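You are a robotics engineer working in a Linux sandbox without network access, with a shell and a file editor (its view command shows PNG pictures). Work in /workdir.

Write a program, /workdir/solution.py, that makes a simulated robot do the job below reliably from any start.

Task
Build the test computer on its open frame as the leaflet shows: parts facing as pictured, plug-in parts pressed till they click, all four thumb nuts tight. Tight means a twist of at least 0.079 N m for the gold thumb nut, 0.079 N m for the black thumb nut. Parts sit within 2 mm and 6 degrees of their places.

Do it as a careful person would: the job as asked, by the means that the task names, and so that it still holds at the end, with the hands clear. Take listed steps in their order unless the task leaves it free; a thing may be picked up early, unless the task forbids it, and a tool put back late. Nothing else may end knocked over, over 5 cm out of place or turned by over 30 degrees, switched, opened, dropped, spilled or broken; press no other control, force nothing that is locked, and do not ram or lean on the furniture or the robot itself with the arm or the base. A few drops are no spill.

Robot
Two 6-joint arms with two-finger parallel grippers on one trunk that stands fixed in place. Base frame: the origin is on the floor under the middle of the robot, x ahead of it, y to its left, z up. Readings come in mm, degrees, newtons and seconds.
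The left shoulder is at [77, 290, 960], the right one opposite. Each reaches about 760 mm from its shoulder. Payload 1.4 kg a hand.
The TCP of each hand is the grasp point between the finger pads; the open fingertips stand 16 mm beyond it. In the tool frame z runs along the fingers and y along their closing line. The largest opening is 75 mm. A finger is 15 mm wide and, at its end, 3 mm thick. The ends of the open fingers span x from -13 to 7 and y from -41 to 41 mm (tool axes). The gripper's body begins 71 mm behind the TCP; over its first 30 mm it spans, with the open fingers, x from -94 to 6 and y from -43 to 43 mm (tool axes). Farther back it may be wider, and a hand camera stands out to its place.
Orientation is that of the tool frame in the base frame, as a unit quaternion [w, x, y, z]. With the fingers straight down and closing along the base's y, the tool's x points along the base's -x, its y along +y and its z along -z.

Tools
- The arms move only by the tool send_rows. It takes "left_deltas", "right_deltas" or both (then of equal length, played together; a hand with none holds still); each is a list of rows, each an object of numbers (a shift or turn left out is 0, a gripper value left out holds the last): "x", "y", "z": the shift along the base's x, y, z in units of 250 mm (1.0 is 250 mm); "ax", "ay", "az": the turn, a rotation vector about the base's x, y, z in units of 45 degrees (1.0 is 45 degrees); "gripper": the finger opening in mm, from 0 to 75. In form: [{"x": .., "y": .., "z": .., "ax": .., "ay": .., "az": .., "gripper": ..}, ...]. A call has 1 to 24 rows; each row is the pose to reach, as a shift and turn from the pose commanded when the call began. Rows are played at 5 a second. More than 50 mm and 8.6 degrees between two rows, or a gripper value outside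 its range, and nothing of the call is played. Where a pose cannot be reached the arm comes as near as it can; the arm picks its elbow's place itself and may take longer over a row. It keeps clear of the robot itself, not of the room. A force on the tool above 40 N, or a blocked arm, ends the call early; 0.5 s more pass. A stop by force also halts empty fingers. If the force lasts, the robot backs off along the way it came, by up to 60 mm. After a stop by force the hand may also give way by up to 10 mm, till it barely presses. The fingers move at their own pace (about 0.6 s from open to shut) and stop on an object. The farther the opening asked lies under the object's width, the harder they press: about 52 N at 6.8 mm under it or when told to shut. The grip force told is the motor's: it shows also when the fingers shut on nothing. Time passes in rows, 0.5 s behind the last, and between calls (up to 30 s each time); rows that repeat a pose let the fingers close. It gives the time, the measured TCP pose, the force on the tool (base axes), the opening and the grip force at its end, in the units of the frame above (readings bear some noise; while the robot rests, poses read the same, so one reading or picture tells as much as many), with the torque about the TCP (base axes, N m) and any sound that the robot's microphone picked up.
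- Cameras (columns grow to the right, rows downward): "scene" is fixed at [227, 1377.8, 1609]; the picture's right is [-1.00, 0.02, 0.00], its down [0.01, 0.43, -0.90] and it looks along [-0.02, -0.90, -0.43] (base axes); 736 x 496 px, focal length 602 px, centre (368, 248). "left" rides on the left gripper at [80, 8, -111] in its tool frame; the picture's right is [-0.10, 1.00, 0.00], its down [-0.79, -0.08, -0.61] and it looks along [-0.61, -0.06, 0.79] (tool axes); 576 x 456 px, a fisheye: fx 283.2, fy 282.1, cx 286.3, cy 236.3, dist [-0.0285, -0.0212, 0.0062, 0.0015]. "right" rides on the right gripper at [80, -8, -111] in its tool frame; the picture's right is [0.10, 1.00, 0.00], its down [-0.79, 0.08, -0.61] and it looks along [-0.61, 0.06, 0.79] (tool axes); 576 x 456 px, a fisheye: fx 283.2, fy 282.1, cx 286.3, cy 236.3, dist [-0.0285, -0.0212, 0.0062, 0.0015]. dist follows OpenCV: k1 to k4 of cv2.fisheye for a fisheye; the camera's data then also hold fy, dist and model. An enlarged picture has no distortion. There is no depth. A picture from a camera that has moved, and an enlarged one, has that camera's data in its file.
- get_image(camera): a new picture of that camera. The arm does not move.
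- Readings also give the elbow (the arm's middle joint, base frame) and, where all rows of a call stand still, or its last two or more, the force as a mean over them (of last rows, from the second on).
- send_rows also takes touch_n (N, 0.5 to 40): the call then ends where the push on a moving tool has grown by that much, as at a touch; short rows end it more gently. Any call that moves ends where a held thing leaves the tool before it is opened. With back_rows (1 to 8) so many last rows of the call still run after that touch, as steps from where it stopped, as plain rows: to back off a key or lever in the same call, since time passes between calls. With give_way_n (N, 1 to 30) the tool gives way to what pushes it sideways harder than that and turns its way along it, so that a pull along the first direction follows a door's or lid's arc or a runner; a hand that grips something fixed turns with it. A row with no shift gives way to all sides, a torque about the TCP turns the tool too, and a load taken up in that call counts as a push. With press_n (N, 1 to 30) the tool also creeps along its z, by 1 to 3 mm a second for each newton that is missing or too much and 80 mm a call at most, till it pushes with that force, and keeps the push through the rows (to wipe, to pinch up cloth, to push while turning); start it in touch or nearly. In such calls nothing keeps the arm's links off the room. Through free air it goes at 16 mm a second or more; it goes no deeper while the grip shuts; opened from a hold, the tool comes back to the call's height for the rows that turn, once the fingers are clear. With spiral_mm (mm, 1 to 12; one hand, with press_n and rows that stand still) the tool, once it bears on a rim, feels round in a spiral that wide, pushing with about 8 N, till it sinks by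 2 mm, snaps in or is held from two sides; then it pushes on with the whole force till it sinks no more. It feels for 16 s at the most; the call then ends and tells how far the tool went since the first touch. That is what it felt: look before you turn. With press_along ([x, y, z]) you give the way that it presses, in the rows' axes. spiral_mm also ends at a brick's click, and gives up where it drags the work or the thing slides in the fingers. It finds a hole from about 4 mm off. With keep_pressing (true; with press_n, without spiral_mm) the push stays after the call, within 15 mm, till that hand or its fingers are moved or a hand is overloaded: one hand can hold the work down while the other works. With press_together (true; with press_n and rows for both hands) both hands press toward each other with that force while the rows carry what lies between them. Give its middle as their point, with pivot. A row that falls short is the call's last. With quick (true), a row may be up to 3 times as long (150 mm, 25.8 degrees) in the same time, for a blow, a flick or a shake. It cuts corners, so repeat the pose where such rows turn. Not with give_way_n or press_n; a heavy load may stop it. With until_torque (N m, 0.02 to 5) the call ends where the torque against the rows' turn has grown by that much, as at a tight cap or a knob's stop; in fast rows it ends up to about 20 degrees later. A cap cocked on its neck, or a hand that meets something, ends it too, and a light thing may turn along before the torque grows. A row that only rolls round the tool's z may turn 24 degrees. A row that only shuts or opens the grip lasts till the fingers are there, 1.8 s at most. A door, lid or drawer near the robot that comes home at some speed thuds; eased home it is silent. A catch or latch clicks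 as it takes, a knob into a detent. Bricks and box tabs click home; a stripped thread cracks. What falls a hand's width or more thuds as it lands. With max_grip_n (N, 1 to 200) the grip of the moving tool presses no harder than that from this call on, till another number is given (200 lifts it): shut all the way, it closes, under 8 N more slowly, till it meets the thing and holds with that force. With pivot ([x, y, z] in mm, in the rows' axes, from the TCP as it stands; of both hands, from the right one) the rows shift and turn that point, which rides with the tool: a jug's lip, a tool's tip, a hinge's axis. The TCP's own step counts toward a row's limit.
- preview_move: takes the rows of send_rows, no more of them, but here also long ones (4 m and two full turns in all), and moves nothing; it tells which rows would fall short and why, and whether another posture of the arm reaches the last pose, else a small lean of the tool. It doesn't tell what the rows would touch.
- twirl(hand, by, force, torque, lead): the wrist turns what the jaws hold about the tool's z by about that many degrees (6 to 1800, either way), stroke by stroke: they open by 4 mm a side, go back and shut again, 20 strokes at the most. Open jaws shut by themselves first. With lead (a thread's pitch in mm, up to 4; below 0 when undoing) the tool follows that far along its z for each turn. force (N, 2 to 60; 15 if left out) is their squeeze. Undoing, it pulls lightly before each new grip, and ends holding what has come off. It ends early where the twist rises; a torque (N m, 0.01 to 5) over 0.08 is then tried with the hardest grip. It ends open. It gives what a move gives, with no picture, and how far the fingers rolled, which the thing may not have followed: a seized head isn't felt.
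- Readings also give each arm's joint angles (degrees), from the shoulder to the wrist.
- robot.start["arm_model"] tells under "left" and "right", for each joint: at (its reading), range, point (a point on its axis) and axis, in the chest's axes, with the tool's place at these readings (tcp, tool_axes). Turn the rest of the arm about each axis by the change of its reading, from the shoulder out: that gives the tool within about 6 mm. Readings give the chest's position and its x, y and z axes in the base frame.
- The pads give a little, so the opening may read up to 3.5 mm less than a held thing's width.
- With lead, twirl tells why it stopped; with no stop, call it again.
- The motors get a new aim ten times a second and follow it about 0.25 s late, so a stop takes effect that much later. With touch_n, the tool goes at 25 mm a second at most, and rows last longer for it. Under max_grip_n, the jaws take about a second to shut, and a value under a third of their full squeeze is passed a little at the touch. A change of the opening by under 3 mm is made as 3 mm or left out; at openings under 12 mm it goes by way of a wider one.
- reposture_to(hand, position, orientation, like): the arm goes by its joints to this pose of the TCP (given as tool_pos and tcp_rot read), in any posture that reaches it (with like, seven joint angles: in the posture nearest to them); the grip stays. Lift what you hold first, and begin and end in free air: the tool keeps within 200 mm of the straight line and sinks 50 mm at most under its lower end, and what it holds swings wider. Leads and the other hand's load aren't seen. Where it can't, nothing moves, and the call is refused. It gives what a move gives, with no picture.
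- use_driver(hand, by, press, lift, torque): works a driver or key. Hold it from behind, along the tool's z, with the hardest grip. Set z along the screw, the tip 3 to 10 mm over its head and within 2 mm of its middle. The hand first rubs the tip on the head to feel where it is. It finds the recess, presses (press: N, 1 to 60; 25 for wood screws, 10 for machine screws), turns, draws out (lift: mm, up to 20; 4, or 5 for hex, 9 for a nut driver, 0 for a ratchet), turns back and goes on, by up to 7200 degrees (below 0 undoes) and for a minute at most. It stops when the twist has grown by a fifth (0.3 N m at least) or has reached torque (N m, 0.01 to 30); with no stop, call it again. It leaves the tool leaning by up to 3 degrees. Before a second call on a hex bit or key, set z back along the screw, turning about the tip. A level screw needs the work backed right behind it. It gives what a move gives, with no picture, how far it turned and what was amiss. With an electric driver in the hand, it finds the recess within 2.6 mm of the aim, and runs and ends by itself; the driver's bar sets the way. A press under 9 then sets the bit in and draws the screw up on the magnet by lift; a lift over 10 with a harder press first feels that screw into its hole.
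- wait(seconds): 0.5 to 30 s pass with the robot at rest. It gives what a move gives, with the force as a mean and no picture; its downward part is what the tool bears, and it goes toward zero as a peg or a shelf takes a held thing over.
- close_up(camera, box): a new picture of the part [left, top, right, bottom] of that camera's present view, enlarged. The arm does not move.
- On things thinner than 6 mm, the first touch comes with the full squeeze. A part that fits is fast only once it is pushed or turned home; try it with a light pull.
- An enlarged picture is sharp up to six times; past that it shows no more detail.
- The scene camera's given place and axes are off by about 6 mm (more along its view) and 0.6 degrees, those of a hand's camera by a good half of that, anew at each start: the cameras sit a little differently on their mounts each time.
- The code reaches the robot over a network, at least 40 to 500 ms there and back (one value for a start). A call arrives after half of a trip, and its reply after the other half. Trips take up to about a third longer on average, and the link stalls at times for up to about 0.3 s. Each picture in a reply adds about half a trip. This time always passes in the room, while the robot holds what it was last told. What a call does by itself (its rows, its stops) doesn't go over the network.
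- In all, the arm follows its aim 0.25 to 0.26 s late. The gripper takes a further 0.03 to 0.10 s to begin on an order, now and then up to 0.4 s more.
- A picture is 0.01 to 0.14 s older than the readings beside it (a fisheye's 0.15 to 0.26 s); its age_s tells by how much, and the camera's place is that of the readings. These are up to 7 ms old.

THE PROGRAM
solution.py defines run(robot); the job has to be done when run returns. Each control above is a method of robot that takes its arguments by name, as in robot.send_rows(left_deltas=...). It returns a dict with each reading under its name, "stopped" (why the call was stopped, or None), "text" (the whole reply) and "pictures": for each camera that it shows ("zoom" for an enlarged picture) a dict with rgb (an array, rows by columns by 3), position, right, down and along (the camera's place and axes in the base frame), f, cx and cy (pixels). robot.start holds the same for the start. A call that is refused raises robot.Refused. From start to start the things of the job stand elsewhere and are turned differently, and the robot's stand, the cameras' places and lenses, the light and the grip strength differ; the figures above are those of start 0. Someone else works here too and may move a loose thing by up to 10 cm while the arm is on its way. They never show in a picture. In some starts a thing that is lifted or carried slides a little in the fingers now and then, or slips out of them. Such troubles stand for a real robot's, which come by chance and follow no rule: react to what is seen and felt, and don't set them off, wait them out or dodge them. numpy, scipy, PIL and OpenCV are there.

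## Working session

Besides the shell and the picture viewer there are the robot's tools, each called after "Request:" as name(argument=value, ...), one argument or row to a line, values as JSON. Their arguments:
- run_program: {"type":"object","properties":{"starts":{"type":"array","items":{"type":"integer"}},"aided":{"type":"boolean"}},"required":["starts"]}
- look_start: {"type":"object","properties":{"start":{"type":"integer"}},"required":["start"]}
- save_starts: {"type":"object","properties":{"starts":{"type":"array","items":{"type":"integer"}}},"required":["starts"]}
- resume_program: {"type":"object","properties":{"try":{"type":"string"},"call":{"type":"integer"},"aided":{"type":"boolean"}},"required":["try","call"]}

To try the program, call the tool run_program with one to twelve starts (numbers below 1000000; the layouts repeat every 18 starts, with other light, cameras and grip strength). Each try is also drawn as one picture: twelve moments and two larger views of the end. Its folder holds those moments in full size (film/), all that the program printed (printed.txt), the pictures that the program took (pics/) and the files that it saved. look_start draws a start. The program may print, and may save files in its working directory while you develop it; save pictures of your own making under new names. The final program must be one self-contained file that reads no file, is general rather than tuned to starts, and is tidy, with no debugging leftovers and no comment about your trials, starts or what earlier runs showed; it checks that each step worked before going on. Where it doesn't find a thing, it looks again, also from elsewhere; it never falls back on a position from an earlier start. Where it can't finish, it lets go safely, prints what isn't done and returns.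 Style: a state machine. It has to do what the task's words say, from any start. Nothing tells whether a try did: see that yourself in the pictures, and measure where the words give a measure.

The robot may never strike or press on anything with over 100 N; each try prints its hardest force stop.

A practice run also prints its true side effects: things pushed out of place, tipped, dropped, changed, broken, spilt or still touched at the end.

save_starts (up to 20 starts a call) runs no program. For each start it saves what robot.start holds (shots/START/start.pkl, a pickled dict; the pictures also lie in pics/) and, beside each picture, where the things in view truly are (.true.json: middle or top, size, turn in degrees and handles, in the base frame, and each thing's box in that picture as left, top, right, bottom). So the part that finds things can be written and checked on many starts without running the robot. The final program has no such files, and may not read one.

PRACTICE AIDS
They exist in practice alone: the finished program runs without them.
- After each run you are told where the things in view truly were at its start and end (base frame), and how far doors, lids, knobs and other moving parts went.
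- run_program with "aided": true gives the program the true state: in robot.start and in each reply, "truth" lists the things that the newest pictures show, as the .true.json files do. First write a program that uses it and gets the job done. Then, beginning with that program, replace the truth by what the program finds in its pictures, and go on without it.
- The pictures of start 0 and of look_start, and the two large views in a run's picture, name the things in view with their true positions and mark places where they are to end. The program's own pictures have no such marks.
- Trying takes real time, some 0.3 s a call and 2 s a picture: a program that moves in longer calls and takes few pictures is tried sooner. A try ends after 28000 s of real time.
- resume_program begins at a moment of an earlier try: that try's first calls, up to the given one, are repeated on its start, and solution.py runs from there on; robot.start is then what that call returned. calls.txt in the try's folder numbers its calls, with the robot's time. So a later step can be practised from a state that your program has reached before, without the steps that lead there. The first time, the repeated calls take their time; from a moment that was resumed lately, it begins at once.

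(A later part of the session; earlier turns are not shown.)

```bash
cd /workdir && ls && wc -l src/*.py dev/*.py
```

```text
dev
dump.py
lib.py
m.py
mk.py
old
p.sh
pics
runs
shots
sims.sh
solution.py
src
start0
tab.py
   146 src/a_geom.py
    77 src/b_kin.py
   540 src/c_vision.py
   212 src/d_models.py
   114 src/d_parts.py
   184 src/e_world.py
   219 src/f_arm.py
   408 src/g_sight.py
   533 src/h_plan.py
   215 src/h_slide.py
   687 src/i_skills.py
   232 src/j_job.py
    26 dev/base0.py
    75 dev/base1.py
    30 dev/cal1.py
    40 dev/cal2.py
    11 dev/ck.py
     9 dev/ed.py
    28 dev/fake.py
    43 dev/falls.py
    83 dev/fitmodel.py
    34 dev/go.py
    88 dev/harness.py
    36 dev/kin.py
    28 dev/layouts.py
    47 dev/m_board.py
    29 dev/m_cpu.py
    25 dev/m_finger.py
    25 dev/m_frame.py
    19 dev/m_small.py
    60 dev/m_trayb.py
    18 dev/off.py
    49 dev/raw.py
    14 dev/rend.py
    25 dev/replay.py
    26 dev/rests.py
    97 dev/sim.py
    17 dev/t_bench.py
    30 dev/t_find.py
    34 dev/tools.py
    19 dev/trace.py
    56 dev/x1.py
    31 dev/x2.py
    28 dev/x3.py
    15 dev/x4.py
    24 dev/x_push.py
    35 dev/x_push2.py
    19 dev/x_stretch.py
     6 dev/y1.py
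    11 dev/y2.py
    23 dev/y3.py
    17 dev/y4.py
    22 dev/y5.py
     5 dev/y6.py
    45 dev/z1.py
    45 dev/z2.py
  5014 total
```

```bash
cd /workdir && cat src/i_skills.py
```

```text
# ---------------------------------------------------------------------- goals

class Seat:
    """Where a part belongs. rim: how far above it the part meets its socket. early: how far above it to let go.
    lee: how far toward the near side to come down, so as to pass a tall neighbour."""

    good_enough = 10.0

    def __init__(self, computer, name, local, rim, way="laid", early=0.0, lee=0.0):
        self.computer, self.name, self.local, self.rim, self.early, self.lee = computer, name, local, rim, early, lee
        self.screwed, self.plugged = way == "screwed", way == "plugged"
        self.forces = () if early else (6, 12, 18, 23, 27) if self.plugged else (5,)
        self.snug, self.fast, self.presses, self.hardest = False, False, 0, 0.0

    def poses(self, kind):
        count = 24 if kind.repeats > 4 else kind.repeats
        return np.array([self.computer.pose @ self.local @ pose(axes=rz(360 * k / count)) for k in range(count)])

    def options(self, planner, thing, grasps):
        """The poses that count as seated, with the cost and finger room for each arm and grasp."""
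        places = self.poses(thing.kind)
        released = np.array([raised(place, 3.5 if self.screwed else self.early) for place in places])
        relief = planner.scene.relief(thing, extra=[(thing.shape, released[0])])
        costs, rooms = planner.standing_costs(grasps, released, relief, 3.0, 2.0)
        if self.screwed:
            turning = np.maximum.accumulate([np.roll(costs, steps, axis=0) for steps in range(7)])
            costs = np.minimum(turning[6], turning[3] + 8.0)
        for place, side, index in np.argwhere(np.isfinite(costs) & (len(self.forces) > 1)):
            arm, frame = planner.arms[side], grasps.frames[index]
            strength = arm.strength(arm.calibration.roughly(places[place] @ frame), inverse(frame)[:3, 3])
            costs[place, side, index] += max(max(self.forces) - strength, 0.0) * (0.05 * min(self.rim, 10.0) + self.presses)
        return places, costs, rooms


class Aside:
    """Any free place on the bench outside a banned region."""

    good_enough = 40.0

    def __init__(self, banned):
        self.banned = banned

    def options(self, planner, thing, grasps):
        relief = planner.scene.relief(thing)
        places = planner.bench_places(thing.kind, relief, thing.kind.stands[0], self.banned)
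        costs, rooms = planner.taking_costs(grasps, places, relief, relief)
        return places, costs + 6.0 * (places[:, 2, 2] < 0.9)[:, None, None], rooms


def seats(computer):
    """The leaflet's steps in their order."""
    def on_board(x, y, z):
        return pose(np.add(BOARD_ON_FRAME, (x, y, z)))

    x, y = CPU_AT
    steps = [("mainboard", on_board(0, 0, 0), 9.3),
             *(("gold nut", on_board(-HOLE_SPREAD, side * HOLE_SPREAD, 0), 7.7, "screwed", 8.5) for side in (1, -1)),
             ("processor", on_board(x, y, 3.8), 2.0),
             ("contact frame", on_board(x, y, 5.9), 13.7),
             ("heat sink", on_board(-13, 53, 1), 3.8, "plugged"),
             *(("black nut", on_board(x, y + side * STUD_SPREAD, 12.9), 6.7, "screwed", 6.5) for side in (1, -1)),
             ("power module", on_board(-4, -76, 1), 9.9, "plugged"),
             *(("memory", on_board(slot, 0, 1), 5.9, "plugged") for slot in (-44, -63)),
             ("cooler", on_board(x, y, 7.6), 5.3, "plugged"),
             ("fan", on_board(x + CRADLE_AT[0], y, 7.6 + CRADLE_AT[2] + 40), 18.0, "plugged", 10.0, 6.0),
             ("button", pose((-62, -99, PLATE_TOP)), 5.2, "plugged"),
             ("drive", pose((35, -101, PLATE_TOP + 1)), 21.0, "plugged"),
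             ("card", on_board(16, 76, 1), 9.3, "plugged")]
    return [Seat(computer, *step) for step in steps]


# --------------------------------------------------------------------- skills

OUTLOOKS = (((400, 430, 1000), 10, 5), ((400, 150, 1000), -20, 5), ((500, 130, 990), -25, 20), ((520, 380, 990), -15, 20))
NOOKS = (((370, 300, 950), 0, -12), ((600, 220, 935), -10, 30), ((370, 150, 945), -45, -8), ((570, 70, 935), -30, 30),
         ((400, 400, 945), 45, 0), ((600, 400, 935), 10, 30))


class Skills:
    """What the hands can do, each with a check that it worked."""

    def __init__(self, scene):
        self.scene, self.planner, self.arms = scene, Planner(scene), scene.arms

    # ---- moving and looking

    def other(self, arm):
        return self.arms[arm is self.arms[0]]

    def travel(self, arm, q):
        arm.watching = False
        if self.scene.bench.local is None or not arm.oriented:
            arm.follow([q])
        else:
            arm.follow(self.planner.way(arm, q), 40.0 if arm.load is None else 30.0 if arm.load.shape.radius > 20 else 16.0)

    def go(self, arm, tool):
        self.travel(arm, within_range(arm.calibration.exact(tool)))

    def park(self, arm):
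        if np.abs(arm.goal - arm.resting).max() > 1.0:
            self.travel(arm, arm.resting)

    def make_way(self, arm):
        """Sends the other arm out of the way."""
        self.park(self.other(arm))

    def look_from(self, arm, outlook, first=False):
        (x, y, z), yaw, pitch = outlook
        mirror = arm.chain.mirror
        self.make_way(arm)
        if self.scene.bench.local is not None:
            ground = self.scene.relief().maps[-1].take(Relief.cells(np.array([x, y * mirror])))
            z = max(z, ground + 45.0 + 2.0 * (0 if arm.load is None else arm.load.shape.radius))
        self.travel(arm, within_range(arm.chain.joints(pose((x, y * mirror, z), hand_axes(yaw * mirror, pitch)))))
        if arm.load is None and arm.opening < 70:
            arm.grip(75)
        if not arm.oriented:
            self.scene.calibrate(arm)
        if first:
            self.scene.orient(arm)
        if arm.oriented:
            self.scene.scan(arm)

    def look_over(self, thing, swing):
        """Scans the surroundings of a thing, or of the place where it was lost, with the nearer hand."""
        point = thing.last[:3, 3] if thing.local is None else thing.middle
        arm = min(self.arms, key=lambda arm: norm((point - arm.chain.base)[:2]))
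        way = (point - arm.chain.base) * (1, 1, 0)
        x, y, _ = arm.chain.base + unit(way) * np.clip(norm(way), 330, 500)
        yaw, pitch = math.degrees(math.atan2(way[1], way[0])) + swing, np.interp(norm(way), (420, 600), (5, 22))
        self.look_from(arm, ((max(x, 330), y * arm.chain.mirror, BENCH_TOP + 195), yaw * arm.chain.mirror, pitch))
        if thing.local is None:
            self.scene.look_back(arm, thing)

    def get_clear(self, arm):
        """Brings a hand up out of whatever it was at, and finds out whether it still holds its load."""
        if arm.load is not None:
            arm.grip(0)
            if arm.opening < arm.load.width - 4.5:
                self.lose(arm)
        if arm.load is None and 3 < arm.opening < 70:
            arm.grip(arm.opening + 5)
        inward = unit((arm.chain.base - arm.tool[:3, 3]) * (1, 1, 0))
        for way in (UP, -arm.tool[:3, 2], unit(UP + inward)) if arm.tool[2, 3] < BENCH_TOP + 185 else ():
            with contextlib.suppress(Trouble):
                return arm.slide(shifted(arm.tool, 45.0 * way), 8.0)

    def lay_down(self, arm):
        """Leaves a held thing on a free place, as it lies best or else as it is held."""
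        thing = arm.load
        move = self.planner.plan(thing, Aside(None))
        if move is None or move.action == "hand_over":
            spots = self.planner.free_spots(self.scene.relief(), thing.shape.radius)
            spot = min(spots, key=lambda spot: norm(spot - arm.chain.base), default=thing.middle * (1, 1, 0) + BENCH_TOP * UP)
            lowest = apply(thing.pose, thing.shape.corners)[:, 2].min()
            place = shifted(thing.pose, spot - (*thing.middle[:2], lowest))
            move = Move("put_down", arm, inverse(thing.local), thing.width, place, thing.width + 12, 0.0)
        self.put_down(move)

    # ---- taking and leaving

    def pick(self, move, thing):
        if self.take(move, thing):
            move.arm.slide(raised(move.arm.tool, 35.0), 8.0)
            self.check_hold(move.arm)

    def take(self, move, thing):
        """Takes hold of a thing, unless it turns out to lie otherwise than planned. Gives whether it did."""
        arm, scene = move.arm, self.scene
        self.make_way(arm)
        arm.grip(move.opening)
        self.go(arm, thing.pose @ move.grasp @ backed(STAND_OFF))
        if not self.find_again(arm, thing):
            return False
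        grasp = one_grasp(thing.kind, move.grasp, move.width)
        costs, rooms = self.planner.standing_costs(grasp, scene.grounded(thing)[None], scene.relief(thing), steep=0.0)
        if not np.isfinite(costs[0, self.arms.index(arm), 0]):
            return False
        if abs(move.width + 2 * Relief.GAPS[rooms[0, 0]] - move.opening) > 1:
            arm.grip(move.width + 2 * Relief.GAPS[rooms[0, 0]])
        self.close_on(arm, thing, move.grasp, move.width)
        return True

    def headroom(self, thing, grasp):
        """How far to raise a grasp so that the fingers are over the thing."""
        tips = apply(thing.pose @ grasp, (0, 0, TIP))
        return max(apply(thing.pose, thing.shape.corners)[:, 2].max() - tips[2] + 18.0, 35.0)

    def close_on(self, arm, thing, grasp, width):
        """Brings the open fingers round a thing and takes it."""
        before, near = (thing.pose @ grasp @ backed(distance) for distance in (32.0, 12.0))
        arm.follow(arm.line(arm.tool, before) + arm.line(before, near), 12.0)
        self.pinch(arm, thing, grasp, width, -10.0 * near[:3, 2])
        held = inverse(thing.pose) @ arm.tool
        square = turn(np.degrees(np.cross(held[:3, 1], grasp[:3, 1]))) if thing.kind.repeats <= 4 else np.eye(3)
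        held = pose(held[:3, 3] + grasp[:3, 1] * ((grasp[:3, 3] - held[:3, 3]) @ grasp[:3, 1]), square @ held[:3, :3])
        thing.put(inverse(held), variances((1.1, 0.4, 1.0, 1.0, 1.5, 1.0)), arm)
        arm.load, thing.width = thing, width

    def pinch(self, arm, thing, grasp, width, back):
        depth, blocked = min(1.0, 0.06 * np.ptp(thing.shape.corners, axis=0).min() + 0.3), 0
        for attempt in range(7):
            arm.approach(thing.pose @ grasp, back)
            if attempt == 0 and not (self.scene.look_at(arm, thing, STILL, SLIPPED if thing.hand else NUDGED) or self.hidden(arm, thing)):
                raise Trouble(f"the {thing.name} is not between the fingers")
            miss = (inverse(thing.pose @ grasp) @ arm.tool)[:3, 3]
            trace("close_on miss", miss)
            if np.all(np.abs(miss) < np.array([1.5, 1.5, depth]) * (1 + 0.15 * attempt)):
                break
            if miss[2] < -4.5:
                blocked += 1
                if blocked == 3:
                    raise Trouble(f"the fingers do not get round the {thing.name}")
                above = grasp @ backed(4.0 - miss[2])
                self.settle(arm, lambda: thing.pose @ above, back)
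                self.scene.look_at(arm, thing, UNSURE if thing.hand else SETTLED)
        arm.grip(0)
        trace("gripped", arm.opening, width)
        if not -4.0 < arm.opening - width < 2.5:
            arm.grip(width + 12)
            raise Trouble(f"the fingers shut to {arm.opening:.0f} mm on the {thing.name}")

    def check_hold(self, arm):
        thing = arm.load
        if arm.opening < thing.width - 4.5:
            raise Trouble(f"the {thing.name} slipped out of the fingers")

    def lose(self, arm):
        self.scene.distrust(arm.load.middle)
        arm.load.forget()
        arm.load = None

    def let_go(self, arm, opening, spread=(1.0, 1.0, 1.0, 1.5, 1.5, 2.0)):
        thing, place = arm.load, arm.load.pose
        arm.grip(opening)
        thing.put(place, variances(spread))
        arm.load = None

    def put_down(self, move):
        arm, thing = move.arm, move.arm.load
        self.make_way(arm)
        self.go(arm, raised(move.place, 22.0) @ inverse(thing.local))
        self.check_hold(arm)
        self.scene.look_at(arm, thing, SLIDING, SLIPPED)
        arm.approach(raised(move.place, 4.0) @ inverse(thing.local), 10.0 * UP)
        arm.slide(raised(move.place, -2.5) @ inverse(thing.local), 2.5)
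        self.ease(arm)
        self.let_go(arm, move.opening)
        thing.local = settled(thing.kind, thing.local, apply(move.place, thing.shape.corners)[:, 2].min())
        arm.slide(raised(arm.tool @ backed(STAND_OFF), 3.0), 8.0)

    def hand_over(self, move, thing):
        giver, taker, scene = thing.hand, move.arm, self.scene
        self.make_way(giver)
        self.go(giver, move.place @ inverse(thing.local))
        self.check_hold(giver)
        scene.look_at(giver, thing, SLIDING, SLIPPED)
        taker.grip(move.opening)
        self.go(taker, thing.pose @ move.grasp @ backed(STAND_OFF))
        if not scene.look_at(taker, thing, UNSURE, SLIPPED):
            raise Trouble(f"the {taker.side} hand does not see the {thing.name} in the other one")
        width = thing.width
        self.close_on(taker, thing, move.grasp, move.width)
        giver.load = None
        taker.slide(taker.tool)
        giver.grip(width + 14)
        giver.slide(giver.tool @ backed(STAND_OFF), 10.0)
        self.park(giver)
        self.check_hold(taker)

    def draw(self, move):
        """Draws the frame along by one of its studs, taking some of its weight."""
        arm, scene, frame = move.arm, self.scene, self.scene.computer
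        self.make_way(arm)
        self.go(arm, raised(frame.pose @ move.grasp, 35.0))
        if not scene.look_at(arm, frame, STANDING, NUDGED):
            frame.forget()
            raise Trouble("the frame is not where it was")
        arm.grip(move.opening)
        arm.slide(raised(frame.pose @ move.grasp, 12.0))
        self.pinch(arm, frame, move.grasp, move.width, 10.0 * UP)
        start, tips = arm.tool, (0, 0, TIP - 4)
        with contextlib.suppress(Trouble):
            arm.haul(arm.line(start, shifted(start, move.shift)), 10.0 * unit(move.shift) + 8.0 * UP, tips)
        trace("drawn", move.shift, apply(arm.tool, tips) - apply(start, tips), gap(start, arm.tool), arm.force, arm.opening)
        arm.push(arm.tool, np.zeros(3), tips)
        shift = (apply(arm.tool, tips) - apply(start, tips)) * (1, 1, 0)
        stud = min(STUDS, key=lambda stud: norm(move.grasp[:2, 3] - stud))
        frame.put(towed(frame, apply(frame.pose, (*stud, 0)), shift)[-1], variances((6, 6, 0.2, 0.1, 0.1, 5)))
        arm.grip(move.opening)
        self.withdraw(arm, 60.0)
        arm.grip(75)
        if not scene.measure(arm, scene.picture(arm), frame):
            frame.forget()

    def drag(self, move, thing):
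        """Slides a thing along under the fingertips."""
        arm, tips, force = move.arm, np.array([0.0, 0.0, TIP]), 4.0 if thing.shape.radius < 20 else 6.0
        self.make_way(arm)
        arm.grip(move.opening)
        self.go(arm, raised(thing.pose @ move.grasp, 30.0))
< truncated lines 305-395 >
... """Measures a part and the computer in one picture, and again from the side if the other hand is watching."""
        scene, found, seen = self.scene, False, False
        for k, eye in enumerate([arm, self.other(arm)][:1 + self.other(arm).watching] + [arm]):
            if eye is arm and k and found and seen:
                break
            points = apply(thing.pose, thing.shape.corners)
            points = np.vstack([points[points[:, 2] < points[:, 2].min() + 70], self.place(seat)[:3, 3]])
            wide = eye is arm and (thing.shape.radius > 100 or k and not found)
            view = scene.picture(eye) if wide else scene.zoom(eye, points, 22.0 + 12.0 * (eye is arm and k > 0))
            found |= scene.measure(eye, view, scene.computer, STANDING, NUDGED)
            changes = (STANDING, TOPPLED) if thing.hand is None else (SLIDING if eye is arm else UNSURE, SLIPPED)
            seen |= scene.measure(eye, view, thing, *changes)
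        if not found:
            scene.computer.forget()
            raise Trouble("the computer is not where it was")
        return seen

    def call_witness(self, thing):
        """Has the idle hand come and watch a held part from the side."""
        arm = self.other(thing.hand)
        path = None if arm.watching else self.planner.vantage(arm, thing)
        trace("witness", path and path[-1])
        if path is not None:
            if arm.opening < 70:
                arm.grip(75)
            arm.follow(path)
            arm.watching = True

    def watch(self, arm, thing, seat):
        self.check_hold(arm)
        if not self.sight_in(arm, thing, seat):
            raise Trouble(f"the {thing.name} is not seen in the fingers")

    def hover(self, arm, thing, seat):
        """Brings a held part just over its socket."""
        for attempt in range(4):
            arm.approach(raised(self.place(seat), seat.rim + 2.8) @ inverse(thing.local), 10.0 * UP)
            if attempt == 0:
                self.watch(arm, thing, seat)
            across, heights = self.miss(thing, seat)
            trace("hover", across, heights.min(), heights.max(), arm.goal - arm.posture.q)
            if heights.min() > seat.rim + 14.0:
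                raise Trouble(f"the {thing.name} is caught on its way down")
            if norm(across) < 1.0 + 0.2 * attempt:
                return

    def lower(self, arm, thing, seat, height):
        """Aims a held part at a height over its place."""
        arm.slide(raised(self.place(seat), height) @ inverse(thing.local), 2.5)
        trace("lower", *self.miss(thing, seat), arm.force, arm.heard)

    def bear_down(self, arm, thing, seat, force):
        """Presses a held part straight down where it stands."""
        arm.push(arm.tool, -force * UP, apply(thing.local, (0, 0, thing.shape.low[2])))
        trace("bear", force, *self.miss(thing, seat), arm.force, arm.heard)

    def inside(self, thing, seat):
        across, heights = self.miss(thing, seat)
        if seat.rim < 3.0:
            return norm(across) < 1.2 and heights.max() < seat.rim + 0.3
        return norm(across) < 2.2 and heights.max() < seat.rim - min(2.0, 0.35 * seat.rim)

    def carry_to(self, arm, thing, seat):
        self.make_way(arm)
        self.go(arm, self.place(seat) @ pose((-seat.lee, 0, seat.rim + 16.0)) @ inverse(thing.local))
        self.check_hold(arm)
        if thing.width < 18 and thing.shape.radius > 25:
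            self.call_witness(thing)
        self.watch(arm, thing, seat)

    def feel_in(self, arm, thing, seat, radius):
        """Lowers a held part into its socket, feeling round for it if it lands on the rim."""
        self.hover(arm, thing, seat)
        self.lower(arm, thing, seat, seat.rim - 3.0)
        if not self.inside(thing, seat):
            self.bear_down(arm, thing, seat, 4.0)
        if not self.inside(thing, seat):
            foot = apply(thing.local, (0, 0, thing.shape.low[2]))
            arm.stir(raised(self.place(seat), seat.rim - 1.0) @ inverse(thing.local), radius, 4.0, foot)
            trace("stir", *self.miss(thing, seat), arm.force, arm.heard)

    def look_in_touch(self, arm, thing, seat):
        self.call_witness(thing)
        arm.calibration.wander(20.0)
        self.watch(arm, thing, seat)
        arm.calibration.wander(20.0)
        trace("in touch", *self.miss(thing, seat))

    def insert(self, arm, thing, seat, radius):
        """One try at setting a held part into its socket and pressing it home. Gives whether it is in."""
        self.feel_in(arm, thing, seat, radius)
        if not self.inside(thing, seat) and not arm.clicks:
            self.look_in_touch(arm, thing, seat)
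        across, heights = self.miss(thing, seat)
        if self.inside(thing, seat):
            self.lower(arm, thing, seat, seat.early - 1.5)
        elif not (seat.plugged and norm(across) < 1.3 and heights.max() < seat.rim - 0.5):
            return arm.clicks > 0
        self.press_home(arm, thing, seat)
        if heights.max() > seat.rim - 2.5 and seat.plugged and not (arm.clicks or seat.early):
            self.look_in_touch(arm, thing, seat)
            return self.inside(thing, seat)
        return True

    def press_home(self, arm, thing, seat):
        """Presses a held part ever harder, until it clicks or the arm has no more to give."""
        seat.hardest = arm.strength(arm.posture.q, thing.local[:3, 3])
        for force in np.unique(np.minimum(seat.forces, seat.hardest)):
            if not arm.clicks:
                self.bear_down(arm, thing, seat, force)
        self.ease(arm)

    def fit(self, move, seat):
        """Sets a held part into its place, presses it till it clicks if it is to, and lets go of it."""
        arm, thing = move.arm, move.arm.load
        self.carry_to(arm, thing, seat)
        arm.clicks = 0
        if not any(self.insert(arm, thing, seat, radius) for radius in (1.5, 2.0, 2.0, 2.5, 3.0)):
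            raise Trouble(f"the {thing.name} does not go into its place")
        self.leave(move, seat)

    def refit(self, move, thing, seat):
        """Takes a new hold of a part that stands high in its socket, and presses it again."""
        if self.take(move, thing):
            move.arm.clicks = 0
            self.lower(move.arm, thing, seat, -1.5)
            self.press_home(move.arm, thing, seat)
            self.leave(move, seat)

    def leave(self, move, seat):
        arm, thing = move.arm, move.arm.load
        seat.fast = seat.plugged and arm.clicks > 0
        self.let_go(arm, move.opening)
        self.expect(thing, seat)
        self.withdraw(arm, self.headroom(thing, inverse(thing.pose) @ arm.tool))

    def expect(self, thing, seat):
        """Takes a part that has been let go of to be in its socket."""
        height = 0.3 * seat.rim * (seat.plugged and not seat.fast)
        thing.put_on(self.scene.computer, raised(seat.local, height), variances((0.4, 0.4, 1.0 + 0.5 * height, 1.0, 1.0, 0.7)))

    def press(self, thing, seat):
        """Sets a part that stands in its socket upright under the fingertips, and presses it until it clicks."""
        arm, touch, opening = self.planner.prod(thing, seat.presses)
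        self.make_way(arm)
        self.go(arm, raised(thing.pose @ touch, 25.0))
        self.sight_in(arm, thing, seat)
        arm.grip(opening)
        upright, tips = self.place(seat) @ touch, apply(inverse(touch), thing.kind.crown)
        sway = apply(thing.pose - self.place(seat), thing.kind.crown)
        way = -unit(upright[:3, :3] @ touch[:3, :3].T @ thing.kind.crown)
        self.settle(arm, lambda: raised(shifted(upright, sway), 3.0), 8.0 * UP)
        arm.clicks = 0
        arm.slide(raised(shifted(upright, sway), -1.0), 2.5)
        limit = arm.strength(arm.posture.q, tips)
        with contextlib.suppress(Trouble):
            arm.push(arm.tool, -5.0 * UP, tips)
            arm.haul(arm.line(arm.tool, raised(upright, (arm.tool - upright)[2, 3])), 5.0 * way, tips)
            for force in np.unique(np.minimum((14, 21, 27, 31, 35), limit)):
                if not arm.clicks:
                    arm.push(raised(upright, (arm.tool - upright)[2, 3]), force * way, tips)
                    trace("press", force, (arm.tool - upright)[:3, 3], turn_of(arm.tool @ inverse(upright)), arm.force, arm.heard)
            if not arm.clicks and seat.presses > 0:
                arm.push(arm.tool, min(46.0, 2.2 * limit) * way, tips, 2)
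            elif not arm.clicks and limit < 30:
                arm.lean_on(way, tips)
        seat.fast |= arm.clicks > 0
        arm.push(arm.tool, np.zeros(3), tips, 3)
        self.expect(thing, seat)
        self.withdraw(arm, 25.0)
        return arm

    def settle(self, arm, target, back):
        """Comes to a pose again and again until the hand is close to it."""
        for attempt in range(4):
            arm.approach(target(), back)
            if norm((arm.tool - target())[:2, 3]) < 1.2 + 0.3 * attempt:
                return

    # ---- thumb nuts

    def orbit(self, arm, tool, middle, relief, elbow):
        """How far a hand can go round a vertical axis from a pose: clockwise (below zero) and the other way."""
        angles = np.arange(-240, 241, 10)
        tools = np.array([turned_about(tool, middle, rz(angle)) for angle in angles])
        q = arm.calibration.roughly(tools)
        free = (leeway(q) > 3) & np.isfinite(self.planner.reach_costs(arm, tools, relief)) & (q[:, 2] > elbow)
        free &= (relief.room(tools, np.full(len(tools), 15.0)) >= 0) & (np.abs(q[:, 5] - q[24, 5]) < np.abs(angles) + 60)
        return angles[(angles <= 0) & ~free].max(initial=-250) + 10, angles[(angles >= 0) & ~free].min(initial=250) - 10

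    def start_nut(self, arm, thing, seat):
        """Gets a held nut onto its stud and turns it until it holds against a light pull."""
        for radius in (1.5, 2.0, 2.0, 2.5, 3.0):
            self.feel_in(arm, thing, seat, radius)
            start, middle = arm.tool, thing.pose[:3, 3]
            angle = np.clip(self.orbit(arm, raised(start, 6.0), middle, self.scene.relief(), 25)[0], -120, -40)
            arm.spin(start, angle, 7.0, -4.0 * UP, middle)
            low = self.miss(thing, seat)[1].max()
            arm.push(arm.tool, 6.5 * UP, np.zeros(3))
            high = self.miss(thing, seat)[1].max()
            trace("start nut", angle, low, high, arm.force, arm.opening)
            self.check_hold(arm)
            if high < low + 4.5:
                return
            self.withdraw(arm, 12.0)
            arm.spin(arm.tool, -angle, 12.0)
        raise Trouble(f"the {thing.name} does not catch its thread")

    def strokes(self, arm, thing, seat):
        """The worth of the handiest stroke round a nut's place, the hand's pose at its end and its angle."""
        middle, relief, options = self.place(seat)[:3, 3], self.scene.relief(thing), []
        way = middle - arm.chain.base
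        for pitch, swing in itertools.product((0, 10, 20, 30, 40), (0, 45, -45)):
            axes = hand_axes(math.degrees(math.atan2(way[1], way[0])) + swing, pitch)
            tool = pose(middle + UP * (seat.early + 3.0 + 0.06 * pitch) - axes[:, 2] * (TIP - 3.0), axes)
            first, last = self.orbit(arm, tool, middle, relief, 38)
            options.append((last - first - 1.5 * pitch - 200 * (last - first < 40), turned_about(tool, middle, rz(first)), last - first))
        return max(options, key=lambda option: option[0])

    def fasten(self, move, seat):
        """Starts a held nut on its stud and lets go of it."""
        arm, thing = move.arm, move.arm.load
        self.carry_to(arm, thing, seat)
        self.start_nut(arm, thing, seat)
        self.ease(arm)
        self.let_go(arm, 21.0)
        self.withdraw(arm, 18.0)

    def tighten(self, thing, seat):
        """Turns a started nut stroke by stroke until the wrist feels it tight, and once more in a short stroke."""
        def worth(option):
            return option[1] + 90 * (gap(option[0].tool, thing.pose)[0] < 60)

        thing.put_on(self.scene.computer, raised(seat.local, 3.0), variances((0.3, 0.3, 2.0, 0.5, 0.5, 1.0)))
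        arm, _, end, angle = max(((arm, *self.strokes(arm, thing, seat)) for arm in self.arms), key=worth)
        trace("strokes", arm.side, end[2, 2], angle)
        if angle < 30:
            raise Trouble(f"no hand can go round the {thing.name}")
        end = self.stand_round(arm, thing, seat, end)
        middle = self.place(seat)[:3, 3]
        for _ in range(math.ceil(3400 / angle)):
            stroke, snug = min(angle, 70) if seat.snug else angle, seat.snug
            arm.spin(end, stroke, 22.0, middle=middle, opening=21.0)
            seat.snug = True
            arm.spin(turned_about(end, middle, rz(stroke)), -stroke, 18.0, middle=middle, opening=0.0)
            lag, torque = arm.chain.mirror * (arm.posture.q[5] - arm.aim[5]), -arm.moment @ arm.tool[:3, 2]
            trace("stroke", lag, torque, arm.opening, (arm.tool - end)[:3, 3], arm.heard)
            if arm.opening < 10.0:
                raise Trouble(f"the fingers have slipped off the {thing.name}")
            seat.snug = lag > 1.15 or lag > 0.8 and torque > 0.1
            if snug and seat.snug:
                seat.fast = True
                arm.grip(21.0)
                self.expect(thing, seat)
                self.withdraw(arm, 25.0)
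                return arm
        raise Trouble(f"the {thing.name} does not get tight")

    def stand_round(self, arm, thing, seat, tool):
        """Brings the open fingers round a nut on its stud."""
        local = inverse(self.place(seat)) @ tool
        if gap(arm.tool, thing.pose)[0] < 60 and not seat.snug:
            arm.follow([arm.calibration.exact(raised(tool, 18.0))])
        else:
            self.make_way(arm)
            self.go(arm, raised(tool, 30.0))
            if not self.sight_in(arm, thing, seat):
                seat.snug = False
                thing.forget()
                raise Trouble(f"the {thing.name} has left its stud")
        tool = self.place(seat) @ local
        if abs(arm.opening - 21.0) > 3:
            arm.grip(21.0)
        arm.approach(raised(tool, 9.0), 9.0 * UP)
        arm.slide(tool, 3.0)
        return tool

    def inspect(self, arm, thing, seat):
        """Looks at a part that has been let go of. Gives its sideways error and its least and greatest height over its place."""
        arm.grip(75)
        if not self.sight_in(arm, thing, seat):
            return np.inf, np.inf, np.inf
        across, heights = self.miss(thing, seat)
        trace("inspect", across, heights.min(), heights.max())
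        return norm(across), *heights

    def join(self, thing, seat):
        """Makes a fitted part one with the computer."""
        computer = self.scene.computer
        computer.shape = joined([(computer.shape, pose()), (thing.shape, seat.local)])
        computer.kind = Kind(computer.shape, GREEN, 0.0, rests=[pose()])
        self.scene.things.remove(thing)
        thing.local = None
```

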